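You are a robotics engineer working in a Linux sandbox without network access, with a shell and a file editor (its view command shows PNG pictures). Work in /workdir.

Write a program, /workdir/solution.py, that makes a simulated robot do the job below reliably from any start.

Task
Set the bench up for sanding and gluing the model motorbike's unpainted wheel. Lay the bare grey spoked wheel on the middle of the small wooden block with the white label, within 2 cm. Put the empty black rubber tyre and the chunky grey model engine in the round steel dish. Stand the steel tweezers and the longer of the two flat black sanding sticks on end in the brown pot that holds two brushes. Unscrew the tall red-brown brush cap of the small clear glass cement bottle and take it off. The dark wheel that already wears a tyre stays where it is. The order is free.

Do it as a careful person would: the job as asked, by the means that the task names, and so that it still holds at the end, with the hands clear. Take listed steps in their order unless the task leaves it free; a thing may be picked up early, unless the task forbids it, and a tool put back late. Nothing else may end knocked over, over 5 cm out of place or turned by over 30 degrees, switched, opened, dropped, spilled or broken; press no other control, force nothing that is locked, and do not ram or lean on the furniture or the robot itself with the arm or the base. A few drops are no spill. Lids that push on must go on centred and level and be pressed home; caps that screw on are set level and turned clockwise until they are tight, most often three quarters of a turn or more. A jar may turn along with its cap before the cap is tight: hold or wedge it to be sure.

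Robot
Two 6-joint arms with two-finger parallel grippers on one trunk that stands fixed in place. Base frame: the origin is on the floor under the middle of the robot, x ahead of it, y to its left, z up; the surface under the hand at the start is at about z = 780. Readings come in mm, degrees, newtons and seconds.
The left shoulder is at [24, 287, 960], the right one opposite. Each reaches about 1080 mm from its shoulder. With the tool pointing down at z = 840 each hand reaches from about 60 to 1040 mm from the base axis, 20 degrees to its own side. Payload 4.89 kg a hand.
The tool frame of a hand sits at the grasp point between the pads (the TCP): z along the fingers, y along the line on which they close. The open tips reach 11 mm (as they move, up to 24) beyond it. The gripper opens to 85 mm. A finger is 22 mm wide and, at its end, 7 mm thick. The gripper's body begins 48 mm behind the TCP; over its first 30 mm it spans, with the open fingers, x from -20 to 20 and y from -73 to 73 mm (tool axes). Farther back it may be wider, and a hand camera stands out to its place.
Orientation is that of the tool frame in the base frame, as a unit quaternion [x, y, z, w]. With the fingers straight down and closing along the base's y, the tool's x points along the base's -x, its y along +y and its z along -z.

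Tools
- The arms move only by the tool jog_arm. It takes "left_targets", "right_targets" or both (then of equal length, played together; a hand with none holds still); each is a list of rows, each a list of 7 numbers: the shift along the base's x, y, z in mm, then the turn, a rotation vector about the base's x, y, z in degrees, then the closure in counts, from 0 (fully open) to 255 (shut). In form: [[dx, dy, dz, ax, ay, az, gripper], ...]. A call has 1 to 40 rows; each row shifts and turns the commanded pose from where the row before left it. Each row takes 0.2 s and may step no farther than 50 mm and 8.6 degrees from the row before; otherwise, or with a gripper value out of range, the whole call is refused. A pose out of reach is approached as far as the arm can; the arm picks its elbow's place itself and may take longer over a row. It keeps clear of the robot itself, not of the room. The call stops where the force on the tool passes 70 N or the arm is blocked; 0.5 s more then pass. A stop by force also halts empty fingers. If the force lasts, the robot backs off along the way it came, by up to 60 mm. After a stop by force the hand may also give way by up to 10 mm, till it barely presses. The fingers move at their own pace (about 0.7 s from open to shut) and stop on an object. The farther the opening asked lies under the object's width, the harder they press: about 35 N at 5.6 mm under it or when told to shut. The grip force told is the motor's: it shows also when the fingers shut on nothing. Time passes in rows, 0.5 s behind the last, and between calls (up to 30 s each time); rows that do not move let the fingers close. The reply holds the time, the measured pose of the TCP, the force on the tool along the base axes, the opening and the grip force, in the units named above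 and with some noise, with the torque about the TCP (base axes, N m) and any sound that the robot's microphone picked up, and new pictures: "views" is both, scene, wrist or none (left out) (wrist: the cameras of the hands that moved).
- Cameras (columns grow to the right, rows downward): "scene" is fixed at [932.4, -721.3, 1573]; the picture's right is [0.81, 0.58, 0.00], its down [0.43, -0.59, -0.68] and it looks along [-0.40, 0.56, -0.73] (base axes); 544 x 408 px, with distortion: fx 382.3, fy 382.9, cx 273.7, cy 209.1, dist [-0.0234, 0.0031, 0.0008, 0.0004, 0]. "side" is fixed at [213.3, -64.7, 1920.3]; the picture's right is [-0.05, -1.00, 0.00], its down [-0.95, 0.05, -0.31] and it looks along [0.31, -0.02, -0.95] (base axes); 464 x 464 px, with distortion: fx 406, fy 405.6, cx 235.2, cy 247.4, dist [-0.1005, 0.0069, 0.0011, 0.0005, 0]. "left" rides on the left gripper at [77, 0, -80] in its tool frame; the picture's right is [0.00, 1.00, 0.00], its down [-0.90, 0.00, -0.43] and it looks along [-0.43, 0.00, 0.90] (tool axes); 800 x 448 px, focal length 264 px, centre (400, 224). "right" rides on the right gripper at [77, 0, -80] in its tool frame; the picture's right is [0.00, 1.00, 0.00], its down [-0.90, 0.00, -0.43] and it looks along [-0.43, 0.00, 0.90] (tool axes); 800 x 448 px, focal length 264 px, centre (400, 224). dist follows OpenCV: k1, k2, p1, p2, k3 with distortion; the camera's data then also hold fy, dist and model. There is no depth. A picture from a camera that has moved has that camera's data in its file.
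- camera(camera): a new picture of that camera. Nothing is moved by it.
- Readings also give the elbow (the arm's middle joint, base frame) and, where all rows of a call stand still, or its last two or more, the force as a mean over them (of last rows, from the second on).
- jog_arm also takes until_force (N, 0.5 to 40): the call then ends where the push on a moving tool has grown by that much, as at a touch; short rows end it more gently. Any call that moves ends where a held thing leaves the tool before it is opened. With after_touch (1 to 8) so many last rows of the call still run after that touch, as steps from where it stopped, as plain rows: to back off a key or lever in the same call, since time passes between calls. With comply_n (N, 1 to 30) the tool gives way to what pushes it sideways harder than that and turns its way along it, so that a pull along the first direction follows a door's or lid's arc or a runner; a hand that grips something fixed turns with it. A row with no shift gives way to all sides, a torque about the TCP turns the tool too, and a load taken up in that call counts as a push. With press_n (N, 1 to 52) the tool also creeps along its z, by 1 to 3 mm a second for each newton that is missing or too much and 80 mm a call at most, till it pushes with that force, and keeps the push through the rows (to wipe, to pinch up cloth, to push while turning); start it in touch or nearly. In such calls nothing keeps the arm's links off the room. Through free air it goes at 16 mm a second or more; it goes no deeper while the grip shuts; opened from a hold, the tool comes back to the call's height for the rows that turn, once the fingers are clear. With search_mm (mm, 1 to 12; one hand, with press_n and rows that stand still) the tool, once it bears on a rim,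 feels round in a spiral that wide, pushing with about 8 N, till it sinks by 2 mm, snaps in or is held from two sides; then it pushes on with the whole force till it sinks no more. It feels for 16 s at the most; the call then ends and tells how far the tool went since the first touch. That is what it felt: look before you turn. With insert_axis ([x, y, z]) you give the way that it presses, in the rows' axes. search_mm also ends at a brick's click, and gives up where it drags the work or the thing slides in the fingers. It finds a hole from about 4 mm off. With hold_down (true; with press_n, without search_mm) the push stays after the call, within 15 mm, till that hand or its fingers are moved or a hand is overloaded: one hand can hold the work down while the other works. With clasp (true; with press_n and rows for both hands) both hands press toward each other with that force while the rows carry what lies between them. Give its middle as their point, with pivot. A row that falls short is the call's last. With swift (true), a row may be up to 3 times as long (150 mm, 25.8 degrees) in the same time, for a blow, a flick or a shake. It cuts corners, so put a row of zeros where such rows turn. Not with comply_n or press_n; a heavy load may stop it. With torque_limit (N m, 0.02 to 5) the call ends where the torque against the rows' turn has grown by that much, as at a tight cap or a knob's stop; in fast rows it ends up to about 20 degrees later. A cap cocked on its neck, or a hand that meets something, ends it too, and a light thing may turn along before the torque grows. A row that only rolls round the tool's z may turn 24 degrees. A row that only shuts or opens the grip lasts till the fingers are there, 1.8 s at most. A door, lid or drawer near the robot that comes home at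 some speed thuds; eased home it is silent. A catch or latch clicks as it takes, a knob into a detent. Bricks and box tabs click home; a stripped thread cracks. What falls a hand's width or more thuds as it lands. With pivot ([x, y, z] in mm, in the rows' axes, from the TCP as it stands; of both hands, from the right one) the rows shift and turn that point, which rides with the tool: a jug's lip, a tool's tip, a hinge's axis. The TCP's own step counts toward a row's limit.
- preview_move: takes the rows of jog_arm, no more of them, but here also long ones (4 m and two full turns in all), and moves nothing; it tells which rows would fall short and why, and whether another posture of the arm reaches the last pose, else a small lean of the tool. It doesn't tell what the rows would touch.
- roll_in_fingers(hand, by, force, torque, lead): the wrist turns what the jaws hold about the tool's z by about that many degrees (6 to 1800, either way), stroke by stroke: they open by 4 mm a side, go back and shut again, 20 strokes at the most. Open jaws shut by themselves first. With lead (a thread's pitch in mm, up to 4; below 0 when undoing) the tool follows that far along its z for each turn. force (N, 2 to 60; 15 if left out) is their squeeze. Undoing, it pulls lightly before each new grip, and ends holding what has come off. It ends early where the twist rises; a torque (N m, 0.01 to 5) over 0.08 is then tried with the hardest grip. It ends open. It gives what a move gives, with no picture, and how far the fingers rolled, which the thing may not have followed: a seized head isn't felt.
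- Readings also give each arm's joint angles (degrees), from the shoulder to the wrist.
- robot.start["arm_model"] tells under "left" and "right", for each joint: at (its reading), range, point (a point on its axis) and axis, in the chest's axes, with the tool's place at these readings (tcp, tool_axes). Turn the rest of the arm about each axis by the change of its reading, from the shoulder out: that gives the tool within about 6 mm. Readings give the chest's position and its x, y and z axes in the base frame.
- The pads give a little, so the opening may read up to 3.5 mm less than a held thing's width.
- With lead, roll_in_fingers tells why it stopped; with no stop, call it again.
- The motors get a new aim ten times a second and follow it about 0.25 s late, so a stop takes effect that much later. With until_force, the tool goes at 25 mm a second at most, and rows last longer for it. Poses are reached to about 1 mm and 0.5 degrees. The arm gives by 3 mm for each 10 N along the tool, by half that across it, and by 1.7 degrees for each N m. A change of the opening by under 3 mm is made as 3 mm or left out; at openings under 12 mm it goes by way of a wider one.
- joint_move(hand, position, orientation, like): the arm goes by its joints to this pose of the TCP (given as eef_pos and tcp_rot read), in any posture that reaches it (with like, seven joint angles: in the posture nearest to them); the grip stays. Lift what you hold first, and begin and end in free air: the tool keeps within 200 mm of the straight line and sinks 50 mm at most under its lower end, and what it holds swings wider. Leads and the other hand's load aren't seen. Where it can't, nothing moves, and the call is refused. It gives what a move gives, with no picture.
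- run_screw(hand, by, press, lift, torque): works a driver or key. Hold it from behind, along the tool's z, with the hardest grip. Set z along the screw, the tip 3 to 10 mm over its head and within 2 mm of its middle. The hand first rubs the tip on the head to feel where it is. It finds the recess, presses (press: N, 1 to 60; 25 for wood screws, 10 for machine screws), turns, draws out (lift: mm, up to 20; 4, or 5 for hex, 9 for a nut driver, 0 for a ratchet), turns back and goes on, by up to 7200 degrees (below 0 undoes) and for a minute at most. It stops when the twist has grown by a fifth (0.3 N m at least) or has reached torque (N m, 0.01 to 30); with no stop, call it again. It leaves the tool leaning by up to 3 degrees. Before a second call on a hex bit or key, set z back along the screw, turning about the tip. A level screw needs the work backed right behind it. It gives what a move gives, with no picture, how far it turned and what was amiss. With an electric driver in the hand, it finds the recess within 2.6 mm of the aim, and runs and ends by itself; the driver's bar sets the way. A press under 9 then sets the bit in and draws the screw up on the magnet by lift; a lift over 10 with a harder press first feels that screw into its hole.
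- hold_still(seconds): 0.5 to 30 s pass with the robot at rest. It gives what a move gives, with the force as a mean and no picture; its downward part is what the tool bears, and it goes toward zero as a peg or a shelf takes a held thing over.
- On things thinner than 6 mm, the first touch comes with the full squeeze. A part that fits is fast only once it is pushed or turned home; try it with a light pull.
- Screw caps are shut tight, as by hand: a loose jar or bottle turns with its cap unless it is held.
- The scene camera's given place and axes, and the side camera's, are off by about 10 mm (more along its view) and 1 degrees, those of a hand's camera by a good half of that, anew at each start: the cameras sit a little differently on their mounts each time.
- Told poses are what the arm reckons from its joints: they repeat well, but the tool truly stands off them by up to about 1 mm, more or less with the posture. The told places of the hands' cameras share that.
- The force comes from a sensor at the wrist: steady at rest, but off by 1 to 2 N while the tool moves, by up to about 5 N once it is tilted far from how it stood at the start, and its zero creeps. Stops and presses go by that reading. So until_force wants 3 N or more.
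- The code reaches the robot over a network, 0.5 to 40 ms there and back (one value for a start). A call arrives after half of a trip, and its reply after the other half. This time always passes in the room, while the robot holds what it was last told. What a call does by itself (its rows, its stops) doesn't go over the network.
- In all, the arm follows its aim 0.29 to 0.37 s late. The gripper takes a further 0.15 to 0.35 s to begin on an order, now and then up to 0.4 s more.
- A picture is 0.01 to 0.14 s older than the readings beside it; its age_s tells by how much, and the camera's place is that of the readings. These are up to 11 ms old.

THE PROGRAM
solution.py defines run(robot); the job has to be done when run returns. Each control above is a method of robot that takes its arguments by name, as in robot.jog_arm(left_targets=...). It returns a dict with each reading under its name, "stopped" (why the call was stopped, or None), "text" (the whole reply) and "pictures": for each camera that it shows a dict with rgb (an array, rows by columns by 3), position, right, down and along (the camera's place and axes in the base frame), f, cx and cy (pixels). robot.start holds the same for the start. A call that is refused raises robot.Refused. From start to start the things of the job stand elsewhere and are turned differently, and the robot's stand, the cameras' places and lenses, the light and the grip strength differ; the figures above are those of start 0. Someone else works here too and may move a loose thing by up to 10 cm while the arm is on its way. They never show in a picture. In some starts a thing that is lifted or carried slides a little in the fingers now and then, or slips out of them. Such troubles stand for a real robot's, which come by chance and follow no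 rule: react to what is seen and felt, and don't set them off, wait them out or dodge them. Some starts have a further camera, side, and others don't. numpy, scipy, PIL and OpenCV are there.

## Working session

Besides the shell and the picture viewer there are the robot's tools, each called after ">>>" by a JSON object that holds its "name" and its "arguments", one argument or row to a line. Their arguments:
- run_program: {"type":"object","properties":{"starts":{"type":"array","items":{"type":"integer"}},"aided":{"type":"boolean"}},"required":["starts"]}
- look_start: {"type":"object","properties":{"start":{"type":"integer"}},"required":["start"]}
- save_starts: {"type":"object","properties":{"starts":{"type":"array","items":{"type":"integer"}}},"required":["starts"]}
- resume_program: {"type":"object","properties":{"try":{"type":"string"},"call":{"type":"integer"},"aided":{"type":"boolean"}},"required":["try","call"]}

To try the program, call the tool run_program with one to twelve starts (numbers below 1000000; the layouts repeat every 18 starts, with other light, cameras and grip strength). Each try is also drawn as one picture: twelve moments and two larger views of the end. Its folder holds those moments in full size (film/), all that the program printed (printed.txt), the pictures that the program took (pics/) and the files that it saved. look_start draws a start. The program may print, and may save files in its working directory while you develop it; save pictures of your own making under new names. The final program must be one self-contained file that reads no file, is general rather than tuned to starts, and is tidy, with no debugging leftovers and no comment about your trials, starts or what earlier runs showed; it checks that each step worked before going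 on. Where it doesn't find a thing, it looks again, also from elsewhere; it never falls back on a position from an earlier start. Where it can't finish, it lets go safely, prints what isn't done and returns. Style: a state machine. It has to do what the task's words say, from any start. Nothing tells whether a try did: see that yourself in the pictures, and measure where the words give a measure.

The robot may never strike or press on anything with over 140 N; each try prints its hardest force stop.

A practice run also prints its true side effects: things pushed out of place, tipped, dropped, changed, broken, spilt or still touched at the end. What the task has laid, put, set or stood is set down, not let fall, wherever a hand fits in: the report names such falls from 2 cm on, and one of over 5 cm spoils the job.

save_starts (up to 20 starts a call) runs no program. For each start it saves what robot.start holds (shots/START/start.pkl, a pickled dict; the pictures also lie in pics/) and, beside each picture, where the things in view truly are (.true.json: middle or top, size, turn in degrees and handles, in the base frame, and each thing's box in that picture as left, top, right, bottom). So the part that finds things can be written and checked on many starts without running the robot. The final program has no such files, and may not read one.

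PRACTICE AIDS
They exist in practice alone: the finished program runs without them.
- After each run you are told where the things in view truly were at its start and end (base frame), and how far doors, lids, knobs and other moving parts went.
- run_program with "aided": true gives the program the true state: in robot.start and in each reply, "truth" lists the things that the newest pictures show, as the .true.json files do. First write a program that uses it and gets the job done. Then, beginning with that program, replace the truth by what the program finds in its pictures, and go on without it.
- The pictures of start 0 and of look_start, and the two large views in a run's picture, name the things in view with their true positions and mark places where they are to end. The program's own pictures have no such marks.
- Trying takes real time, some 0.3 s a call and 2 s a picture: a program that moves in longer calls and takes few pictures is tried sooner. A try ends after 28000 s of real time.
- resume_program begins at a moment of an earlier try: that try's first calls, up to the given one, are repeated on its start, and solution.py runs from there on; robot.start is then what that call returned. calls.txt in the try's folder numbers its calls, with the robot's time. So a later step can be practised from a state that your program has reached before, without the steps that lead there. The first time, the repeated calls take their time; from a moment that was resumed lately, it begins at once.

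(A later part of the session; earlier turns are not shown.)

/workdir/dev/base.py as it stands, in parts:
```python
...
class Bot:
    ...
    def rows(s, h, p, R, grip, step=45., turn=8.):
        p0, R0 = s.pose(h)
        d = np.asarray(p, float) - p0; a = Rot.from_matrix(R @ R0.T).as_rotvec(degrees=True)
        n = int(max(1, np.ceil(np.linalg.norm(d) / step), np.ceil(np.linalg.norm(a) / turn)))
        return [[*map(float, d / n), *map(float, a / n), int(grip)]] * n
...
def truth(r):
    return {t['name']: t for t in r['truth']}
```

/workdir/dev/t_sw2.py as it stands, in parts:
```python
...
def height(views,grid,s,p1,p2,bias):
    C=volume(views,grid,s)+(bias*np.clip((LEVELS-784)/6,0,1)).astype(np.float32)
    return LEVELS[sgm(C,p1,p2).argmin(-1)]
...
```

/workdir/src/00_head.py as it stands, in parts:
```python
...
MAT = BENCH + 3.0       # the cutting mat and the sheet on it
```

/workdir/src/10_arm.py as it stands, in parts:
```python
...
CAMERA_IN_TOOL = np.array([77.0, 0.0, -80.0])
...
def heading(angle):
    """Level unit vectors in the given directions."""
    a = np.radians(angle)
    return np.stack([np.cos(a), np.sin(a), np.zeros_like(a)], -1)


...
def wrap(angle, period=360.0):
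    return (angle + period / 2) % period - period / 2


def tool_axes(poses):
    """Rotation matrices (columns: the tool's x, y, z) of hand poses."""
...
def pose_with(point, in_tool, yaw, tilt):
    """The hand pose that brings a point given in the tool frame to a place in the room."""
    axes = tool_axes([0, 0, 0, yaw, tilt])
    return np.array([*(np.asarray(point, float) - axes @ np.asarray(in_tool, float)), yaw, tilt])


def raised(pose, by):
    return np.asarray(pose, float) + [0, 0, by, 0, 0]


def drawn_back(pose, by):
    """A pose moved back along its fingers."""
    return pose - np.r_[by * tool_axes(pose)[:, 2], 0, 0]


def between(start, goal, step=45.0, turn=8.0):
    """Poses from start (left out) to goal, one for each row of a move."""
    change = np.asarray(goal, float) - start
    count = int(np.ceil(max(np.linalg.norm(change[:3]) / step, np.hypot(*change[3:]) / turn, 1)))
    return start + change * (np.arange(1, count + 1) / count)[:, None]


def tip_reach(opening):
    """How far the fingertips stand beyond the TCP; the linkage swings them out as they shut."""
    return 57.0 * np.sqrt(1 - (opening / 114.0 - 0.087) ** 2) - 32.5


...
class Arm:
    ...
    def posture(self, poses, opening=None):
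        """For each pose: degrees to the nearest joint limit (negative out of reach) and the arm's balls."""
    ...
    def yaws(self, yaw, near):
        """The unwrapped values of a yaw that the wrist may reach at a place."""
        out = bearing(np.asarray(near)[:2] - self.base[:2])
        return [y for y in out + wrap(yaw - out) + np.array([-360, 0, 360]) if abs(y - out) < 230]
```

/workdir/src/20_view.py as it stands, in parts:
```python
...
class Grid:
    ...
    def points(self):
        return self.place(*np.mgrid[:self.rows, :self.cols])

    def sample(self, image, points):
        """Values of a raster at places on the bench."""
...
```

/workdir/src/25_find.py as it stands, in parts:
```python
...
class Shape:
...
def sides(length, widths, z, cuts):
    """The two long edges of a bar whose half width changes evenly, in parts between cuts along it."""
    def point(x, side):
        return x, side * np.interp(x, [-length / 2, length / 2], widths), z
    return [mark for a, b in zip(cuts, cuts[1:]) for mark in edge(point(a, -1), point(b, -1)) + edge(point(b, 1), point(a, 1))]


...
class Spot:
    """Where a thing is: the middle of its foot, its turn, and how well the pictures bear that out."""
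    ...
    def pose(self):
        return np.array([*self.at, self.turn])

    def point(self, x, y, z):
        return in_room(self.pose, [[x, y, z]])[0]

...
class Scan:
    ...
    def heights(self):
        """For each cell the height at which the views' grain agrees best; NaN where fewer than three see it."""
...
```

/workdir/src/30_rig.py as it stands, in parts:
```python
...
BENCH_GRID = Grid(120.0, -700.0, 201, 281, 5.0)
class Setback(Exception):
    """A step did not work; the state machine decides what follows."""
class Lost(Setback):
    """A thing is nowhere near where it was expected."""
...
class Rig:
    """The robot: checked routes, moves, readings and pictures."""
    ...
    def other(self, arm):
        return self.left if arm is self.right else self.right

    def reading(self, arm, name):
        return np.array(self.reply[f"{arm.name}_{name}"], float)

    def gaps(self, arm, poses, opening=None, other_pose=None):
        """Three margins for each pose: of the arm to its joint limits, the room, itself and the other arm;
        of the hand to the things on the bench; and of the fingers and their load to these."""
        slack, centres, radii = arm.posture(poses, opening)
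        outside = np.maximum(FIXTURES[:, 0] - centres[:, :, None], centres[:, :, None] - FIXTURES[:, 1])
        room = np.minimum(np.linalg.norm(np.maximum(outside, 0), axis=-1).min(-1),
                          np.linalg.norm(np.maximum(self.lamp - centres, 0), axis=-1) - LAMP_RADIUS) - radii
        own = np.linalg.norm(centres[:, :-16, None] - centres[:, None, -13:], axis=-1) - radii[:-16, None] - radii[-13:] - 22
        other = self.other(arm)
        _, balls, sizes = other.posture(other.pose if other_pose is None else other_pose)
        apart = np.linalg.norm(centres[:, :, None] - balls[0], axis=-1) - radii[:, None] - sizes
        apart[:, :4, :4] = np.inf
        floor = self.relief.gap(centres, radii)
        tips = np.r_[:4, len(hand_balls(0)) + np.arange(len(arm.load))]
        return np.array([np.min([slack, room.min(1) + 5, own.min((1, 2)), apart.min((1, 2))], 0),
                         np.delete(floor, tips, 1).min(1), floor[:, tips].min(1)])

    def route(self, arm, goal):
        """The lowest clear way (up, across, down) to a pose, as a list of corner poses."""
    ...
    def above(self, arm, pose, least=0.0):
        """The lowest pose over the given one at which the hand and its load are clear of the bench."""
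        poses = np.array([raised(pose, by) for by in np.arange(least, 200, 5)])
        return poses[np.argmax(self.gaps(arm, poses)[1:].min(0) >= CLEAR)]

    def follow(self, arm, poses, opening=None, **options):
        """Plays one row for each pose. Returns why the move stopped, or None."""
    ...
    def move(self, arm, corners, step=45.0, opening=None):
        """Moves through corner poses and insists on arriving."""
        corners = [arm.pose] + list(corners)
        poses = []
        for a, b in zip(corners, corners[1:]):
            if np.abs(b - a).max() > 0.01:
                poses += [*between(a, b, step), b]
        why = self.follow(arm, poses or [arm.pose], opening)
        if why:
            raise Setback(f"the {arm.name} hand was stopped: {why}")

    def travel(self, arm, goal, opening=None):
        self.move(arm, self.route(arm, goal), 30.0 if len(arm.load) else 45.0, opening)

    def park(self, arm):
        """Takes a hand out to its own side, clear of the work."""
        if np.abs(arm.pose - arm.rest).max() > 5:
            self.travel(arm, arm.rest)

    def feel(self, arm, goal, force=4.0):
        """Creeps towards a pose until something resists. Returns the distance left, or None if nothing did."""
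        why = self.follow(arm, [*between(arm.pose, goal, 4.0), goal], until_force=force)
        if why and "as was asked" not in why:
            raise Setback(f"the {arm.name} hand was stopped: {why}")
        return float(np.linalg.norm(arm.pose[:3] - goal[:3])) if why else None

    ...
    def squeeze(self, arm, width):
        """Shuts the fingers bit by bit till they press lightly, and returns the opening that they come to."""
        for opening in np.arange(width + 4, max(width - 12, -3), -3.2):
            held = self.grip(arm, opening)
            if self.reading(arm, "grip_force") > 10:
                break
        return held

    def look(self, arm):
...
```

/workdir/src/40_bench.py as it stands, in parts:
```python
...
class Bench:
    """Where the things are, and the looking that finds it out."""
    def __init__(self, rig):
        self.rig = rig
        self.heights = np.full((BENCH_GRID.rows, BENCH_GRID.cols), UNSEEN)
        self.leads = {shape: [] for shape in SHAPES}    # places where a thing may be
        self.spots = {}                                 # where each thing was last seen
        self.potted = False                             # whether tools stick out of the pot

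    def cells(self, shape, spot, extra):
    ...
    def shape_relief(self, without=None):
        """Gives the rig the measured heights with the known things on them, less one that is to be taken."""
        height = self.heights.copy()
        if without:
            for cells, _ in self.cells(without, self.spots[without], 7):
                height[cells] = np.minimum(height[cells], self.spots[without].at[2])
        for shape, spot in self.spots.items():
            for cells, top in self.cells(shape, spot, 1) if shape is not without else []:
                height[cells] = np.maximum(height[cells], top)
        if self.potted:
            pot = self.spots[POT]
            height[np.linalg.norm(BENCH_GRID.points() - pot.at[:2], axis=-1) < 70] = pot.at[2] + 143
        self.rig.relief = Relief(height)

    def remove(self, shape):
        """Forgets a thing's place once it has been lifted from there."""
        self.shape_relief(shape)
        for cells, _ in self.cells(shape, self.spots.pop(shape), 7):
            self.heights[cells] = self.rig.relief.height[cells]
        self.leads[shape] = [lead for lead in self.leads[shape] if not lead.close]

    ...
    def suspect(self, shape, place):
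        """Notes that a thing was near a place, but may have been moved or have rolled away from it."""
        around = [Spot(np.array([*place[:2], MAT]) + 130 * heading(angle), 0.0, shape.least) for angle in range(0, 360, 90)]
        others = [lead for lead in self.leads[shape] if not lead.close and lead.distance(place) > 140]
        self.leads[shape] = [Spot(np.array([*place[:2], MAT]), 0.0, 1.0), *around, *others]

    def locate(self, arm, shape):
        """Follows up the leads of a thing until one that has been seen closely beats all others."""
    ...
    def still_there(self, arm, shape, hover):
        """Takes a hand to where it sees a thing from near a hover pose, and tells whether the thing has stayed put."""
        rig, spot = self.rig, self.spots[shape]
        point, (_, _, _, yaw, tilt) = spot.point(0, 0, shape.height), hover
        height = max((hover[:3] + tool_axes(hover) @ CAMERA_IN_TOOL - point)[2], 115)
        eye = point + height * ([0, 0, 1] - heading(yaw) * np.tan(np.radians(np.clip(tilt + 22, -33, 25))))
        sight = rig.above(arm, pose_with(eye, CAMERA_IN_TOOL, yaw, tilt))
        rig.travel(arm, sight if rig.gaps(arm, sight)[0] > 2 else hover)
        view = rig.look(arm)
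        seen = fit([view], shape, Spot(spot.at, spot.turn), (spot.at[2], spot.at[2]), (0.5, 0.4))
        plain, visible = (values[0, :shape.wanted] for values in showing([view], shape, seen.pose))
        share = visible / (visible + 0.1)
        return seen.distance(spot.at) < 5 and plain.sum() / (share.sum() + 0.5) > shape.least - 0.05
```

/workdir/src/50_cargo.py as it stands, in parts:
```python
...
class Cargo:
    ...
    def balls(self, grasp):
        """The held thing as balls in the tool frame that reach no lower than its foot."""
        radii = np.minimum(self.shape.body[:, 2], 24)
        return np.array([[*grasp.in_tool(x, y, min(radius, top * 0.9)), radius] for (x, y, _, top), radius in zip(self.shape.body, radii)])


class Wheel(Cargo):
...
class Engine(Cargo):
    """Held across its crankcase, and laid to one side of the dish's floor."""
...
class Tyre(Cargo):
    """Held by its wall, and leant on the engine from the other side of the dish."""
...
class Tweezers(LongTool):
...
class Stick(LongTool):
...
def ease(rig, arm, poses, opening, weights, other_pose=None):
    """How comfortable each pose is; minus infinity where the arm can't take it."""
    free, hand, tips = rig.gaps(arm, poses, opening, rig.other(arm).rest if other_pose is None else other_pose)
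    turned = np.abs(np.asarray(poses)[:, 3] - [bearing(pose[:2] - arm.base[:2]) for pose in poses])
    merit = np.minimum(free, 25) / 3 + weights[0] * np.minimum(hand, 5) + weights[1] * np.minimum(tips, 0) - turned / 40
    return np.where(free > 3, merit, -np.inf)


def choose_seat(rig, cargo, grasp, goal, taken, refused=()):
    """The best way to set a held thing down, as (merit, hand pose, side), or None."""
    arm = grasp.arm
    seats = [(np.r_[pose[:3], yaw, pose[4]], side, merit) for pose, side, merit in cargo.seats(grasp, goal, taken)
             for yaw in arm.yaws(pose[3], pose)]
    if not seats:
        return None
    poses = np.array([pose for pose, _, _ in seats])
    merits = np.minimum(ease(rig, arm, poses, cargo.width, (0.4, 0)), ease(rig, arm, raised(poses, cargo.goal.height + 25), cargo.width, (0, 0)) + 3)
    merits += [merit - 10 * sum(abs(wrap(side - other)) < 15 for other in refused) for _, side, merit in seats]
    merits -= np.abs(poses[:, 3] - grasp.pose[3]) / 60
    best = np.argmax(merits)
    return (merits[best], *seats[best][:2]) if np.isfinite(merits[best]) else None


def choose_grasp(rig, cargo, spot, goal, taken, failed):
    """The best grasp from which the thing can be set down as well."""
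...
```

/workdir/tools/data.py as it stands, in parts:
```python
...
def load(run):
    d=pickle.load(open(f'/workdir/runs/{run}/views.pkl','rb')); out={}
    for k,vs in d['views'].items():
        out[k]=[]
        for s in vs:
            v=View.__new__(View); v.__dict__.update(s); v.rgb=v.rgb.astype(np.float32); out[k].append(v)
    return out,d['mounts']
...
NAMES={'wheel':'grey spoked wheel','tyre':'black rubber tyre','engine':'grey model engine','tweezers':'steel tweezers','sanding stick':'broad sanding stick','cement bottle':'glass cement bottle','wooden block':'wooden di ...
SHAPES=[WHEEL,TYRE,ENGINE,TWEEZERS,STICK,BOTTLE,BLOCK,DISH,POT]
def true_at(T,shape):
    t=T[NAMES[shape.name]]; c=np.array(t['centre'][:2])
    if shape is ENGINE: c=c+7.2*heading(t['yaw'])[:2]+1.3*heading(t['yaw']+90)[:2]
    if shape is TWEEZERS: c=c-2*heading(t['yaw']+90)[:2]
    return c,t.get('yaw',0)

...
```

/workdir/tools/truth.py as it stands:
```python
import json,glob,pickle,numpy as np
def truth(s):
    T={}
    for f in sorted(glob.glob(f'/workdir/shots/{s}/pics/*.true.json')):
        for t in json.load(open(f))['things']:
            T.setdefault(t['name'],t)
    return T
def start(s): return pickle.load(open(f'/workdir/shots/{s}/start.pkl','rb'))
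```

```bash
cd /workdir && python - <<'E'
s=open('src/40_bench.py').read()
a=s.index("        point, (_, _, _, yaw, tilt) = spot"); b=s.index("        view = rig.look(arm)\n        seen")
s=s[:a]+'''        point, yaw, tilt = spot.point(0, 0, shape.height), hover[3], np.clip(hover[4], -35, 20)
        eye = point + 115 * ([0, 0, 1] - heading(yaw) * np.tan(np.radians(min(tilt + 22, 25))))
        sights = [rig.above(arm, pose) for pose in (pose_with(eye, CAMERA_IN_TOOL, yaw, tilt), raised(hover, 30), hover)]
        rig.travel(arm, sights[np.argmax(rig.gaps(arm, sights)[0] > 2)])
'''+s[b:]
open('src/40_bench.py','w').write(s)
E
cat > src/55_cap.py <<'E'


# ---------------------------------------------------------------------------- the bottle and its cap

BOTTLE_WIDTH, CAP_WIDTH = 41.0, 27.5
STROKE = 60.0           # how far the cap is turned with one grip
PITCH = 2.7             # how far it rises in a full turn


def holding_pose(bottle, yaw):
    """The hand that holds the bottle comes in nearly level, and takes it low down."""
    return pose_with(bottle.point(0, 0, 17.5), [0, 0, tip_reach(BOTTLE_WIDTH) - 10], yaw, -60)


def turning_pose(bottle, yaw, up=0.0):
    """The hand that turns the cap leans the other way, and swings about the bottle's axis."""
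    return pose_with(bottle.point(0, 0, 46 + up), [0, 0, tip_reach(CAP_WIDTH) - 4], yaw, 35)


def choose_hands(rig, bottle, failed):
    """The best way for two hands to meet at the bottle, as (holder, its yaw, turner, its yaw in mid stroke)."""
    best, best_merit = None, -np.inf
    for holder, direction in itertools.product((rig.left, rig.right), range(0, 360, 10)):
        turner = rig.other(holder)
        for yaw in holder.yaws(direction, bottle.at):
            hold = holding_pose(bottle, yaw)
            merit = ease(rig, holder, [hold, drawn_back(hold, 35), drawn_back(hold, 70)], 62, (1, 1.5)).min()
            merit -= 15 * sum(abs(wrap(yaw - other)) < 15 for other in failed)
            for middle in turner.yaws(direction, bottle.at) if merit > best_merit else []:
                poses = [turning_pose(bottle, middle + swing, up) for swing in (-STROKE / 2, 0, STROKE / 2) for up in (0, 55)]
                alone = ease(rig, turner, poses, 38, (1, 0)).min()
                together = rig.gaps(turner, poses, 38, hold, BOTTLE_WIDTH)[0].min()
                total = min(merit, alone + 2, 1.5 * together + 12)
                if together > -6 and total > best_merit:
                    best, best_merit = (holder, yaw, turner, middle), total
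    if best is None:
        raise Setback("the hands can't meet at the bottle")
    return best


def choose_cap_rest(rig, arm, bottle, heights):
    """A pose that lays the cap on its side on a bare, level patch near the bottle."""
    span = np.hypot(*np.mgrid[-7:8, -7:8]) * BENCH_GRID.cell
    highest = ndimage.maximum_filter(heights, footprint=span <= 35)
    places = BENCH_GRID.points()
    away = np.linalg.norm(places - bottle.at[:2], axis=-1)
    cost = np.where(away > 80, away + 25 * np.maximum(highest - MAT - 3, 0), np.inf)[::3, ::3]
    options = [pose_with([*place, MAT + 13.5] + 15 * heading(yaw), [0, 0, tip_reach(CAP_WIDTH) - 4], yaw, -55)
               for place in places[::3, ::3].reshape(-1, 2)[np.argsort(cost, None)[:40]] for direction in range(0, 360, 20)
               for yaw in arm.yaws(direction, place)]
    merits = np.minimum(ease(rig, arm, options, 38, (1, 1)), ease(rig, arm, raised(options, 60), 38, (0, 0)) + 5)
    merits -= BENCH_GRID.sample(np.minimum(np.kron(cost, np.ones((3, 3))), 1e4), np.array(options)) / 20
    merits -= np.abs(np.array(options)[:, 3] - arm.pose[3]) / 60
    if not np.isfinite(merits.max()):
        raise Setback("there is no place for the cap")
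    return options[np.argmax(merits)]
E
cat > src/60_job.py <<'E'


# ---------------------------------------------------------------------------- the job

ATTEMPTS = 7            # setbacks after which a part of the job is given up
NO_LOAD = np.zeros((0, 4))


class Job:
    """The state machine. Each state is a method that does one step, checks it and returns the next state."""

    def __init__(self, robot):
        self.rig = Rig(robot)
        self.bench = Bench(self.rig)
        self.waiting = [Wheel(), Engine(), Tyre(), Tweezers(), Stick()]
        self.cap_to_do = True
        self.undone = []
        self.sides = {BLOCK: [], DISH: [], POT: []}     # which sides of each goal are taken
        self.begin(None)

    def begin(self, cargo):
        self.cargo, self.grasp, self.hands = cargo, None, None
        self.setbacks, self.failed, self.refused = 0, [], []

    def run(self):
        state = self.survey
        while state:
            try:
                state = state()
            except (Setback, self.rig.robot.Refused) as setback:
                print(f"{state.__name__}: {setback}")
                self.setbacks += 1
                self.lost = getattr(setback, "shape", None)
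                state = self.recover if self.setbacks < ATTEMPTS + 4 else None
        print("Not done: " + "; ".join(self.undone) if self.undone else "The job is done.")

    def survey(self):
        self.bench.survey(SHAPES)
        return self.next_part

    def next_part(self):
        self.begin(self.waiting.pop(0) if self.waiting else None)
        if self.cargo:
            return self.find_thing
        return self.find_bottle if self.cap_to_do else self.finish

    def finish(self):
        for arm in (self.rig.left, self.rig.right):
            self.rig.park(arm)

    # -- moving a thing

    def plan(self):
        cargo, spots = self.cargo, self.bench.spots
        for shape in (cargo.shape, cargo.goal):
            if shape not in spots:
                raise Lost(shape)
        self.bench.shape_relief(cargo.shape)
        try:
            return choose_grasp(self.rig, cargo, spots[cargo.shape], spots[cargo.goal], self.sides[cargo.goal], self.failed)
        finally:
            self.bench.shape_relief()

    def nearer_hand(self, shape):
        place = self.bench.leads[shape][0].at if self.bench.leads[shape] else np.zeros(3)
        return self.rig.left if place[1] > 0 else self.rig.right

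    def find_thing(self):
        for shape in (self.cargo.goal, self.cargo.shape):
            self.bench.locate(self.nearer_hand(shape), shape)
        return self.approach

    def approach(self):
        rig, shape = self.rig, self.cargo.shape
        self.grasp = self.plan()
        arm = self.grasp.arm
        rig.park(rig.other(arm))
        rig.grip(arm, self.cargo.gape)
        hover = rig.above(arm, self.grasp.pose, 20)
        if not self.bench.still_there(arm, shape, hover):
            self.bench.suspect(shape, self.grasp.spot.at)
            raise Setback(f"the {shape.name} is no longer where it was")
        rig.travel(arm, hover)
        return self.take

    def take(self):
        rig, cargo, grasp, arm = self.rig, self.cargo, self.grasp, self.grasp.arm
        self.failed.append(grasp.pose)
        self.bench.suspect(cargo.shape, grasp.spot.at)
        swing = (tip_reach(cargo.width) - tip_reach(cargo.gape)) * np.cos(np.radians(grasp.pose[4]))
        ground = raised(grasp.pose, -cargo.tips - swing)
        rig.move(arm, [raised(ground, cargo.shape.height + 9)])
        left = rig.feel(arm, raised(ground, -10))
        if left is None or left > 17:
            raise Setback(f"the fingers did not come down beside the {cargo.shape.name}")
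        rise = arm.pose[2] - ground[2] + 1
        grasp.pose, grasp.spot = raised(grasp.pose, rise), Spot(grasp.spot.at + [0, 0, rise], grasp.spot.turn)
        rig.move(arm, [grasp.pose], 4)
        if abs(rig.squeeze(arm, cargo.width) - cargo.width) > cargo.leeway:
            raise Setback(f"the fingers did not shut on the {cargo.shape.name}")
        self.failed.pop()
        self.bench.remove(cargo.shape)
        self.bench.shape_relief()
        arm.load = cargo.balls(grasp)
        rig.move(arm, [raised(grasp.pose, 15)], 8)
        return self.carry

    def holding(self, arm, width, leeway):
        return len(arm.load) > 0 and abs(self.rig.reading(arm, "opening") - width) <= leeway and self.rig.reading(arm, "grip_force") > 4

    def check_hold(self):
        if not self.holding(self.grasp.arm, self.cargo.width, self.cargo.leeway):
            raise Setback(f"the {self.cargo.shape.name} has left the fingers")

    def carry(self):
        rig, cargo, arm = self.rig, self.cargo, self.grasp.arm
        self.check_hold()
        goal = self.bench.locate(arm, cargo.goal)
        seat = choose_seat(rig, cargo, self.grasp, goal, self.sides[cargo.goal], self.refused)
        if seat is None:
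            raise Setback(f"the {cargo.goal.name} is out of reach")
        _, self.seat, self.side = seat
        hover = rig.above(arm, self.seat, 20)
        if not self.bench.still_there(arm, cargo.goal, hover):
            self.bench.suspect(cargo.goal, goal.at)
            raise Setback(f"the {cargo.goal.name} is no longer where it was")
        rig.travel(arm, hover)
        return self.set_down

    def set_down(self):
        rig, cargo, arm = self.rig, self.cargo, self.grasp.arm
        self.check_hold()
        self.refused.append(self.side)
        self.bench.suspect(cargo.goal, self.bench.spots[cargo.goal].at)
        rig.move(arm, [raised(self.seat, min(arm.pose[2] - self.seat[2], cargo.goal.height + 15))], 20)
        left = rig.feel(arm, raised(self.seat, -14), 3.5)
        self.check_hold()
        if left is None or left > 14 + cargo.early:
            raise Setback(f"the {cargo.shape.name} did not come to rest in its place")
        self.let_go(arm, cargo.release)
        self.sides[cargo.goal].append(self.side)
        self.bench.potted |= cargo.goal is POT
        self.bench.shape_relief()
        return self.check_place

    def let_go(self, arm, release):
        self.rig.grip(arm, self.rig.reading(arm, "opening") + release)
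        arm.load = NO_LOAD
        self.rig.move(arm, [drawn_back(arm.pose, 45)], 10)

    def check_place(self):
        self.bench.locate(self.grasp.arm, self.cargo.goal)
        return self.next_part

    # -- the cap

    def find_bottle(self):
        self.bench.locate(self.nearer_hand(BOTTLE), BOTTLE)
        return self.hold_bottle

    def hold_bottle(self):
        rig, bottle = self.rig, self.bench.spots[BOTTLE]
        self.bench.shape_relief(BOTTLE)
        self.hands = holder, yaw, turner, _ = choose_hands(rig, bottle, self.failed)
        self.bench.shape_relief()
        rig.park(turner)
        rig.grip(holder, 62)
        hold = holding_pose(bottle, yaw)
        before = drawn_back(hold, 55)
        present = self.bench.still_there(holder, BOTTLE, rig.above(holder, before))
        self.bench.suspect(BOTTLE, bottle.at)
        if not present:
            raise Setback("the bottle is no longer where it was")
        rig.travel(holder, before)
        self.failed.append(yaw)
        if rig.feel(holder, hold, 5) is not None:
            raise Setback("the fingers met something on their way to the bottle")
        if abs(rig.grip(holder, BOTTLE_WIDTH - 12) - BOTTLE_WIDTH) > 3:
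            raise Setback("the fingers did not shut on the bottle")
        return self.reach_cap

    def reach_cap(self):
        rig, bottle, (_, _, turner, middle) = self.rig, self.bench.spots[BOTTLE], self.hands
        rig.grip(turner, CAP_WIDTH + 14)
        first = turning_pose(bottle, middle - STROKE / 2)
        rig.travel(turner, rig.above(turner, first, 45))
        if rig.feel(turner, first, 5) is not None:
            raise Setback("the fingers met something on their way to the cap")
        self.turned = 0.0
        return self.turn_cap

    def turn_cap(self):
        rig, bottle, (_, _, turner, middle) = self.rig, self.bench.spots[BOTTLE], self.hands
        swings = np.linspace(-STROKE / 2, STROKE / 2, 10)
        if abs(rig.grip(turner, CAP_WIDTH - 12) - CAP_WIDTH) > 3.5:
            raise Setback("the fingers did not shut on the cap")
        rig.move(turner, [turning_pose(bottle, middle + swing, (swing - swings[0]) / 360 * PITCH) for swing in swings[1:]])
        self.turned += STROKE
        if self.turned > 400 and self.cap_is_free():
            return self.lift_cap
        if self.turned > 900:
            raise Setback("the cap does not come loose")
        rig.grip(turner, CAP_WIDTH + 9)
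        rig.move(turner, [turning_pose(bottle, middle + swing) for swing in swings[-2::-1]])
        return self.turn_cap

    def pull_on_bottle(self):
        self.rig.reply = self.rig.robot.hold_still(seconds=0.5)
        return self.rig.reading(self.hands[0], "wrist_force")

    def cap_is_free(self):
        """Lifts the cap a little: if it is still on its thread, the hand on the bottle feels it."""
        turner = self.hands[2]
        down, before = turner.pose, self.pull_on_bottle()
        self.rig.move(turner, [raised(down, 6)], 2)
        if self.pull_on_bottle()[2] - before[2] < 2:
            return True
        self.rig.move(turner, [down], 2)
        return False

    def lift_cap(self):
        rig, (holder, _, turner, _) = self.rig, self.hands
        if rig.feel(turner, raised(turner.pose, 48), 6) is not None:
            raise Setback("the brush caught in the bottle's neck")
        grip = np.array([0, 0, tip_reach(CAP_WIDTH) - 4])
        down = tool_axes(turner.pose).T @ [0, 0, -1.0]
        turner.load = np.array([[*grip, 14], [*(grip + 15 * down), 14], [*(grip + 38 * down), 5]])
        self.cap_to_do = False
        return self.release_bottle

    def release_bottle(self):
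        rig, holder = self.rig, self.hands[0]
        rig.grip(holder, 60)
        rig.move(holder, [drawn_back(holder.pose, 55)], 12)
        rig.park(holder)
        return self.lay_cap

    def lay_cap(self):
        rig, turner = self.rig, self.hands[2]
        rest = choose_cap_rest(rig, turner, self.bench.spots[BOTTLE], rig.relief.height)
        rig.travel(turner, raised(rest, 18))
        if rig.feel(turner, raised(rest, -10), 3.5) is None:
            raise Setback("the cap did not come to rest")
        rig.grip(turner, CAP_WIDTH + 10)
        turner.load = NO_LOAD
        rig.move(turner, [raised(turner.pose, 40)], 10)
        return self.finish

    # -- setbacks

    def recover(self):
        rig, cargo = self.rig, self.cargo
        if self.setbacks > ATTEMPTS:
            self.undone.append(cargo.shape.name if cargo else "cap")
            return None
        if cargo is None:
            return None
        arm = self.grasp.arm if self.grasp else None
        if arm and self.holding(arm, cargo.width, cargo.leeway):
            rig.move(arm, [rig.above(arm, arm.pose)], 15)
            return self.carry
        if arm:
            if len(arm.load):
                self.bench.suspect(cargo.shape, arm.pose)
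                arm.load = NO_LOAD
            rig.grip(arm, cargo.gape)
            rig.move(arm, [rig.above(arm, arm.pose)], 15)
        if self.lost:
            self.bench.survey([self.lost], 10.0 * self.setbacks)
        return self.find_thing


def run(robot):
    Job(robot).run()
E
python - <<'E'
s=open('/workdir/src/30_rig.py').read()
s=s.replace("def gaps(self, arm, poses, opening=None, other_pose=None):","def gaps(self, arm, poses, opening=None, other_pose=None, other_opening=None):")
s=s.replace("other.posture(other.pose if other_pose is None else other_pose)","other.posture(other.pose if other_pose is None else other_pose, other_opening)")
s=s.replace('''        for a, b in zip(corners, corners[1:]):
            if np.abs(b - a).max() > 0.01:
                poses += [*between(a, b, step), b]
        why = self.follow(arm, poses or [arm.pose], opening)''','''        for a, b in zip(corners, corners[1:]):
            if np.abs(b - a).max() > 0.01:
                leg = between(a, b, step)
                poses += [*leg, b] if len(leg) > 1 else [b]
        why = self.follow(arm, poses + [corners[-1]], opening)''')
open('/workdir/src/30_rig.py','w').write(s)
E
cat > dev/t_plan2.py <<'E'
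import sys; sys.path.insert(0,'tools')
from data import *
class Fake:
    def __init__(s,k): s.start=start(k)
rng=np.random.default_rng(int(sys.argv[1])); jit=float(sys.argv[2])
for k in range(18):
    T=truth(k); 
    if 'dish' in T: T['steel parts dish']=dict(centre=T['dish']['top'],yaw=0)
    rig=Rig(Fake(k)); B=Bench(rig); B.heights[:]=MAT; rig.left.pose=rig.left.rest; rig.right.pose=rig.right.rest
    bot=np.array(T['glass cement bottle']['centre'][:2]); rig.lamp=np.array([*(bot+[-89,606]),1173.])
    for xy,r,z in ((bot+[-254,-197],35,830),(bot+[-199,-81],45,820)): B.heights[np.linalg.norm(BENCH_GRID.points()-xy,axis=-1)<r]=z
    for sh in SHAPES:
        if NAMES[sh.name] not in T: print('missing',sh.name); continue
        c,yaw=true_at(T,sh); B.spots[sh]=Spot(np.array([*c,780 if sh in (BLOCK,DISH,POT) else 783.])+jit*heading(rng.uniform(0,360)),yaw)
    out=[]; sides={BLOCK:[],DISH:[],POT:[]}; t0=time.time()
    for c in (Wheel(),Engine(),Tyre(),Tweezers(),Stick()):
        try:
            B.shape_relief(c.shape); g=choose_grasp(rig,c,B.spots[c.shape],B.spots[c.goal],sides[c.goal],[]); gp=rig.gaps(g.arm,g.pose,c.gape)[:,0]
            B.remove(c.shape); B.shape_relief(); g.arm.load=c.balls(g); g.arm.opening=c.width
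            m,p,side=choose_seat(rig,c,g,B.spots[c.goal],sides[c.goal]); sp=rig.gaps(g.arm,p)[:,0]
            g.arm.pose=raised(g.pose,15); r=rig.route(g.arm,rig.above(g.arm,p,20)); g.arm.pose=g.arm.rest; g.arm.load=NO_LOAD
            sides[c.goal].append(side); B.potted|=c.goal is POT
            out.append(f"{g.arm.name[0]} t{g.pose[4]:.0f} {min(gp[0],sp[0]):.0f}/{min(gp[1],sp[1]):.0f}{'D' if len(r)>3 else ''}")
        except (Setback,KeyError) as e: out.append('FAIL '+str(e)[:12]); rig.left.load=rig.right.load=NO_LOAD; rig.left.pose=rig.left.rest; rig.right.pose=rig.right.rest
    try:
        B.shape_relief(BOTTLE); h,y,t,mid=choose_hands(rig,B.spots[BOTTLE],[]); B.shape_relief()
        h.pose=holding_pose(B.spots[BOTTLE],y); h.opening=41; t.opening=41; tg=rig.gaps(t,[turning_pose(B.spots[BOTTLE],mid+d) for d in (-30,0,30)])[0].min()
        out.append(f"hold {h.name[0]} {y:.0f} {tg:.0f}"); rig.route(t,rig.above(t,turning_pose(B.spots[BOTTLE],mid-30),45))
        t.pose=turning_pose(B.spots[BOTTLE],mid+30,55); h.pose=drawn_back(h.pose,55); rig.route(h,h.rest); h.pose=h.rest
        p=choose_cap_rest(rig,t,B.spots[BOTTLE],rig.relief.height); rig.route(t,raised(p,18)); out.append(f'{(p[:2]-bot).round()}')
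    except Setback as e: out.append('FAIL '+str(e)[:30])
    print(k,' | '.join(out),round(time.time()-t0))
E
python dev/t_plan2.py 0 0
```

```text
0 r t0 28/31 | r t0 20/10 | l t0 32/3 | l t-30 22/22 | r t-40 20/-10 | FAIL the hands can't meet at the bo 7
1 r t0 30/31 | l t0 28/10 | l t0 28/3 | l t-30 18/29 | FAIL there is no  | hold l 110 -3 | [ 2. 94.] 9
2 l t0 31/31 | r t0 22/10 | l t0 15/3 | FAIL there is no  | l t-30 31/2D | FAIL the hands can't meet at the bo 8
3 r t0 40/31 | l t0 44/10 | l t0 44/3 | l t-30 29/-6 | r t-30 16/7 | hold l 100 -3 | [-63. -49.] 8
4 l t0 5/31 | l t0 35/10 | l t0 36/3 | l t-30 22/29 | l t-30 29/-17 | hold r -70 -3 | [-78.  25.] 11
5 l t0 28/31 | r t0 44/10 | l t0 35/3 | l t-30 16/-2D | FAIL there is no  | hold r -70 -3 | [-78.  30.] 9
6 r t0 33/31 | l t0 44/10 | l t0 44/3 | l t-30 31/4 | r t-30 21/-17 | hold r -70 -3 | [-48.  80.] 8
7 r t0 32/31 | l t0 34/10 | l t0 14/3 | r t-30 8/-1 | r t30 44/22 | hold r -70 -3 | [-28.  95.] 9
8 r t0 44/31 | r t0 40/10 | l t0 29/3 | l t-30 21/-4 | r t30 44/10 | FAIL the hands can't meet at the bo 9
9 l t0 20/31 | l t0 34/10 | l t0 35/3 | l t-30 23/-3 | l t-30 31/-17 | hold r -70 -3 | [-78.  25.] 10
10 r t0 18/31 | l t0 44/10 | l t0 44/3 | l t-30 32/-4 | r t-30 6/3 | hold r -70 -3 | [-48.  80.] 8
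11 l t0 15/31 | r t0 32/10 | l t0 26/3 | l t-30 22/-2 | FAIL there is no  | hold l 110 -3 | [-13. 104.] 10
12 l t0 19/31 | l t0 31/10 | l t0 32/3 | l t-30 16/29D | r t-30 12/26 | hold l 80 -3 | [ 7. 99.] 5
13 l t0 39/31 | l t0 34/10 | l t0 34/3 | FAIL there is no  | l t-40 18/9 | FAIL the hands can't meet at the bo 4
14 l t0 11/29 | r t0 30/10 | l t0 44/3 | l t-30 25/29 | r t-40 16/-10 | hold l 110 -3 | [-13. 104.] 6
15 l t0 11/31 | r t0 44/10 | l t0 41/3 | l t-30 16/29 | r t-30 14/-17 | hold l 80 -3 | [22. 89.] 6
16 l t0 16/27 | l t0 26/10 | l t0 27/3 | l t-30 8/29 | l t-30 25/-17 | hold l 110 -3 | [ 2. 99.] 7
17 l t0 21/31 | r t0 25/10 | l t0 44/3 | l t-30 20/16D | r t-40 20/-10 | FAIL the hands can't meet at the bo 8
```

```bash
cd /workdir && cat > dev/t_dbg.py <<'E'
import sys; sys.path.insert(0,'tools')
from data import *
class Fake:
    def __init__(s,k): s.start=start(k)
def setup(k):
    T=truth(k); T['steel parts dish']=dict(centre=T['dish']['top'],yaw=0)
    rig=Rig(Fake(k)); B=Bench(rig); B.heights[:]=MAT; rig.left.pose=rig.left.rest; rig.right.pose=rig.right.rest
    bot=np.array(T['glass cement bottle']['centre'][:2]); rig.lamp=np.array([*(bot+[-89,606]),1173.])
    for xy,r,z in ((bot+[-254,-197],35,830),(bot+[-199,-81],45,820)): B.heights[np.linalg.norm(BENCH_GRID.points()-xy,axis=-1)<r]=z
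    for sh in SHAPES:
        c,yaw=true_at(T,sh); B.spots[sh]=Spot(np.array([*c,780 if sh in (BLOCK,DISH,POT) else 783.]),yaw)
    return rig,B,T
if __name__=='__main__':
  for k in (0,2,13):
    rig,B,T=setup(k); b=B.spots[BOTTLE]; B.shape_relief(BOTTLE); print(k,b.at)
    for h in (rig.left,rig.right):
        t=rig.other(h); o=[]
        for d in range(0,360,20):
            for y in h.yaws(d,b.at):
                hold=holding_pose(b,y); g=rig.gaps(h,[hold,drawn_back(hold,70)],62)[0].min()
                if g<0: continue
                for m in t.yaws(d,b.at):
                    ps=[turning_pose(b,m+s,u) for s in (-30,0,30) for u in (0,55)]
                    o.append(f"{y:.0f}/{m:.0f}:{g:.0f},{rig.gaps(t,ps,38)[0].min():.0f},{rig.gaps(t,ps,38,hold,41)[0].min():.0f}")
        print(' ',h.name,' '.join(o))
E
python dev/t_dbg.py
```

```text
0 [ 929. -138.  783.]
  left 100/100:4,-10,-10 120/120:20,-10,-10 140/140:5,-10,-10 -180/-180:12,-34,-34 -180/180:12,-20,-20
  right 140/-220:4,-39,-39 140/140:4,-16,-16 160/-200:16,-23,-23 160/160:16,-31,-31 180/-180:1,-12,-12 180/180:1,-48,-48 -160/-160:2,-10,-10 -140/-140:17,-10,-10 -120/-120:22,-10,-10 -100/-100:15,-10,-10
2 [879.  12. 783.]
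  left 80/80:16,-10,-10 100/100:16,-10,-10 120/120:28,-10,-10 140/140:10,-10,-10 -180/-180:7,-42,-42 -180/180:7,-12,-12 -160/-160:24,-26,-26 -160/200:24,-27,-27
  right 160/-200:21,-28,-28 160/160:21,-25,-25 180/-180:8,-13,-13 180/180:8,-41,-41 -140/-140:9,-10,-10 -120/-120:27,-10,-10 -100/-100:17,-10,-10 -80/-80:15,-4,-4
13 [929.  12. 783.]
  left 100/100:16,-10,-10 120/120:28,-10,-10 140/140:11,-10,-10 -180/-180:6,-42,-42 -180/180:6,-13,-13 -160/-160:23,-26,-26 -160/200:23,-28,-28
  right 160/-200:24,-29,-29 160/160:24,-25,-25 180/-180:7,-14,-14 180/180:7,-41,-41 -140/-140:10,-10,-10 -120/-120:28,-10,-10 -100/-100:17,-10,-10
```

```bash
cd /workdir && cat > dev/e9.py <<'E'

import pickle
def run(robot):
    rig = Rig(robot); L, R = rig.left, rig.right
    rig.park(R); out = []; n = 0
    for xyz in ((880, 0, 830), (480, -100, 880), (450, 150, 880), (700, 100, 880)):
        rig.travel(L, np.array([xyz[0] * 0.85, xyz[1], 980, 0, 0.]))
        for tilt in (-70, -55, 35, 50, 60, 70):
            for yaw in range(-180, 181, 30):
                goal = np.array([*xyz, yaw, tilt], float)
                if L.posture(goal)[0][0] < 1: continue
                mid = np.array([*L.pose[:3], yaw, 0.]); rows, pose, axes = [], L.pose, L.axes
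                for f in [*between(L.pose, mid, 100, 30), *between(mid, goal, 100, 30)]:
                    rows.append([*(f[:3] - pose[:3]).tolist(), *Rotation.from_matrix(tool_axes(f) @ axes.T).as_rotvec(degrees=True).tolist(), 0]); pose, axes = f, tool_axes(f)
                r = robot.preview_move(left_targets=rows); out.append((goal, len(rows), r['text']))
    pickle.dump(out, open('prev.pkl', 'wb'))
E
cat src/00* src/10* src/20* src/25* src/30* dev/e9.py > solution.py
```

```text
(no output)
```

>>> {"name": "run_program", "arguments": {
  "starts": [0],
  "aided": true
}}

```text
start 0: the program ran to its end; ended at 17 s after 220 calls; force stops 0; side effects: none; picture: runs/013_start0/film.png
truly, at the start (base frame, mm): grey spoked wheel middle [750.0, 96.0, 791.0], turned -97.0 degrees; wooden display base middle [403.0, 269.0, 789.0], turned 118.0 degrees; black rubber tyre middle [887.0, 172.0, 790.0]; dish top [504.0, 10.0, 794.0], turned -150.0 degrees; grey model engine middle [880.0, -68.0, 796.0], turned 93.0 degrees; steel tweezers middle [646.0, 59.0, 785.0], turned 85.0 degrees; brush pot middle [369.0, -353.0, 822.0], turned 3.0 degrees; broad sanding stick middle [902.0, -250.0, 785.0], turned -154.0 degrees; glass cement bottle middle [929.0, -138.0, 806.0], turned -94.0 degrees; green paint brush middle [385.0, -341.0, 848.0], turned 94.0 degrees; steel parts dish middle [504.0, 10.0, 801.0], turned -150.0 degrees; white paint brush middle [386.0, -363.0, 848.0], turned 93.0 degrees; tweezer leg middle [652.0, 51.0, 785.0], turned to -0.0 degrees (shut 0.0, open 6.0); timer dial middle [675.0, -335.0, 828.0], turned to 0.0 degrees (shut 0.0, open 355.0); kitchen timer middle [675.0, -335.0, 797.0], turned -90.0 degrees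; black computer mouse middle [730.0, -219.0, 801.0], turned -87.0 degrees
truly, at the end (base frame, mm): grey spoked wheel middle [750.0, 96.0, 791.0], turned -97.0 degrees; wooden display base middle [403.0, 269.0, 789.0], turned 118.0 degrees; black rubber tyre middle [887.0, 172.0, 790.0]; dish top [504.0, 10.0, 794.0], turned -150.0 degrees; grey model engine middle [880.0, -68.0, 796.0], turned 93.0 degrees; steel tweezers middle [646.0, 59.0, 785.0], turned 85.0 degrees; brush pot middle [369.0, -353.0, 822.0], turned 3.0 degrees; broad sanding stick middle [902.0, -250.0, 785.0], turned -154.0 degrees; glass cement bottle middle [929.0, -138.0, 806.0], turned -94.0 degrees; tweezer leg middle [652.0, 51.0, 785.0], turned to -0.0 degrees (shut 0.0, open 6.0); steel parts dish middle [504.0, 10.0, 801.0], turned -150.0 degrees; instruction sheet middle [757.0, 25.0, 783.0], its own corners [[602.0, 118.0, 780.0], [617.0, -89.0, 780.0], [911.0, -68.0, 783.0], [896.0, 139.0, 784.0]], 100% lying open; narrow sprue middle [798.0, 257.0, 787.0], turned -90.0 degrees; curved black tubing middle [861.0, -29.0, 784.0]; grey engine plate middle [888.0, -14.0, 785.0], turned -90.0 degrees; left mouse button middle [753.0, -201.0, 810.0], turned to -0.0 degrees (shut 0.0, open 2.0)
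truly, parts that move: tweezer leg turns from 0 (shut) to 6 (open) degrees: -0 at the start, -0 to -0 on the way, -0 at the end; timer dial turns from 0 (shut) to 355 (open) degrees: 0 at the start, 0 to 0 on the way, 0 at the end; lamp head turns from -25 (shut) to 45 (open) degrees: 0 at the start, 0 to 0 on the way, 0 at the end; left mouse button turns from 0 (shut) to 2 (open) degrees: -0 at the start, -0 to -0 on the way, -0 at the end
```

```bash
cd /workdir && cat > dev/t_prev.py <<'E'
import sys; sys.path.insert(0,'dev')
from t_dbg import *
import re,collections
out=pickle.load(open('runs/013_start0/prev.pkl','rb')); rig,B,T=setup(0); L=rig.left
print(collections.Counter(re.sub(r'[-\d.]+','#',o[2])[:200] for o in out).most_common(6))
rows=[]
for g,n,t in out:
    s,c,r=L.posture(g,85); d=(np.linalg.norm(c[:,:-16,None]-c[:,None,-13:],axis=-1)-r[:-16,None]-r[-13:])[0]
    i,j=np.unravel_index(d.argmin(),d.shape); rows.append((round(d.min()),i,j,round(s[0]),g.astype(int).tolist(),'short' in t and 'no row' not in t.lower(),t[:0]))
rows.sort()
for r in rows[:14]: print(*r)
print('short:'); 
for r,in zip(rows):
    if r[5]: print(*r)
E
python dev/t_prev.py 2>&1 | cut -c1-900 | head -50
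```

```text
[('every row is in reach', 209), ("left hand would fall short: row # (row #: the arm would meet the robot's body; short by # mm and # degrees; no clear posture reaches the last pose from here; it does with the tool turned by [#, #, #] ", 6)]
-19 14 0 10 [450, 150, 880, -120, -70] False 
-19 14 0 18 [480, -100, 880, -120, -70] False 
-10 14 0 22 [700, 100, 880, -90, -70] False 
-2 14 0 27 [480, -100, 880, -120, -55] False 
2 14 0 30 [700, 100, 880, -90, -55] False 
3 6 0 5 [480, -100, 880, -150, -70] True 
3 7 0 5 [480, -100, 880, 30, 70] True 
4 6 0 10 [450, 150, 880, -150, -70] True 
4 7 0 10 [450, 150, 880, 30, 70] True 
7 14 0 22 [450, 150, 880, -120, -55] False 
8 13 0 10 [450, 150, 880, 60, 70] False 
9 14 7 5 [480, -100, 880, -90, -70] False 
11 14 0 29 [450, 150, 880, -90, -70] False 
13 6 0 5 [700, 100, 880, -120, -70] True 
short:
3 6 0 5 [480, -100, 880, -150, -70] True 
3 7 0 5 [480, -100, 880, 30, 70] True 
4 6 0 10 [450, 150, 880, -150, -70] True 
4 7 0 10 [450, 150, 880, 30, 70] True 
13 6 0 5 [700, 100, 880, -120, -70] True 
13 7 0 5 [700, 100, 880, 60, 70] True 
```

```bash
cd /workdir && python - <<'E'
s=open('src/30_rig.py').read()
s=s.replace(" - radii[:-16, None] - radii[-13:] - 22\n"," - radii[:-16, None] - radii[-13:]\n        own[:, :13] -= 16       # the robot keeps its gripper this much farther from its forearm\n")
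open('src/30_rig.py','w').write(s)
s=open('src/40_bench.py').read()
s=s.replace("        self.potted = False                             # whether tools stick out of the pot\n","        self.potted = []                                # the tools in the pot, as (side from its turn, length)\n")
s=s.replace('''        if self.potted:
            pot = self.spots[POT]
            height[np.linalg.norm(BENCH_GRID.points() - pot.at[:2], axis=-1) < 70] = pot.at[2] + 143
''','''        for side, length in self.potted:
            top = self.spots[POT].point(*36 * heading(side)[:2], length + 8)
            cells = np.linalg.norm(BENCH_GRID.points() - top[:2], axis=-1) < 0.28 * length
            height[cells] = np.maximum(height[cells], top[2])
''')
open('src/40_bench.py','w').write(s)
s=open('src/60_job.py').read()
s=s.replace("        self.bench.potted |= cargo.goal is POT\n","        if cargo.goal is POT:\n            self.bench.potted.append((self.side - self.bench.spots[POT].turn, cargo.length))\n")
open('src/60_job.py','w').write(s)
s=open('src/50_cargo.py').read()
s=s.replace("cargo.width, (0.4, 0))","cargo.width, (1, 0))")
open('src/50_cargo.py','w').write(s)
s=open('dev/t_plan2.py').read()
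s=s.replace("B.potted|=c.goal is POT","B.potted+=[(side-B.spots[POT].turn,c.length)] if c.goal is POT else []")
s=s.replace("except (Setback,KeyError) as e: out.append('FAIL '+str(e)[:12]);","except (Setback,KeyError) as e: out.append('FAIL '+str(e)[:12]+f' {g.pose.round()} {p.round()}');")
open('dev/t_plan2.py','w').write(s)
E
python dev/t_plan2.py 0 0
```

```text
0 l t0 22/31 | r t0 20/10 | l t0 32/3 | l t-30 35/22 | r t-30 21/1 | FAIL the hands can't meet at the bo 6
1 l t0 23/31 | l t0 28/10 | l t0 28/3 | l t-30 24/29 | r t-30 19/2 | hold l 110 -3 | [ 2. 94.] 6
2 l t0 31/31 | r t0 22/10 | l t0 15/3 | FAIL there is no  [816. 108. 810.   4. -20.] [ 409. -207.  886.  -69.   60.] | l t-30 31/2D | FAIL the hands can't meet at the bo 7
3 l t0 29/21 | l t0 47/10 | l t0 47/3 | FAIL there is no  [713.  64. 809.  52. -40.] [ 438. -121.  882.  -28.   60.] | r t-30 21/3 | hold l 100 -3 | [-63. -49.] 6
4 l t0 5/31 | l t0 35/10 | l t0 36/3 | l t-40 38/3 | l t-30 29/1 | hold r -70 -3 | [-78.  25.] 7
5 l t0 28/31 | r t0 48/10 | l t0 35/3 | FAIL there is no  [765.   8. 810.  25. -30.] [362. -68. 879. -39.  70.] | r t-30 17/1 | hold r -70 -3 | [-78.  30.] 7
6 l t0 23/31 | l t0 47/10 | l t0 49/3 | l t-30 31/4 | r t-30 21/1 | hold r -70 -3 | [-48.  80.] 6
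7 r t0 32/31 | l t0 20/10 | l t0 33/3 | r t-30 16/29 | r t-40 7/8 | hold r -70 -3 | [-28.  95.] 6
8 l t0 49/31 | r t0 40/10 | l t0 29/3 | l t-40 19/3 | r t-40 3/12 | FAIL the hands can't meet at the bo 6
9 l t0 20/31 | l t0 34/10 | l t0 35/3 | l t-40 29/2 | l t-30 31/11 | hold r -70 -3 | [-78.  25.] 6
10 r t0 18/31 | l t0 50/10 | l t0 49/3 | l t-30 11/29 | r t-30 21/4 | hold r -70 -3 | [-48.  80.] 6
11 l t0 15/31 | r t0 32/10 | l t0 26/3 | l t-40 17/9 | FAIL there is no  [ 706. -223.  810. -154.  -30.] [ 388. -384.  911. -141.   50.] | hold l 110 -3 | [-13. 104.] 6
12 l t0 19/31 | l t0 31/10 | l t0 32/3 | l t-30 16/29D | FAIL there is no  [ 803. -174.  809. -154.  -40.] [ 477.  -29.  914. -143.   40.] | hold l 80 -3 | [ 7. 99.] 5
13 l t0 39/31 | l t0 34/10 | l t0 34/3 | FAIL there is no  [767.  69. 810. -63. -30.] [364. -96. 879. -77.  70.] | l t-40 18/9 | FAIL the hands can't meet at the bo 14
14 l t0 11/29 | r t0 30/10 | l t0 50/3 | l t-30 28/29 | FAIL there is no  [ 795. -179.  810.   26.  -20.] [ 234. -298.  907.  -98.   60.] | hold l 110 -3 | [-13. 104.] 10
15 l t0 11/31 | r t0 50/10 | l t0 41/3 | l t-30 16/29 | r t-30 14/2 | hold l 80 -3 | [22. 89.] 8
16 l t0 16/27 | l t0 26/10 | l t0 27/3 | l t-30 8/29 | l t-30 25/1 | hold l 110 -3 | [ 2. 99.] 7
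17 l t0 21/31 | r t0 25/10 | l t0 44/3 | l t-30 20/16D | r t-30 21/2 | FAIL the hands can't meet at the bo 7
```

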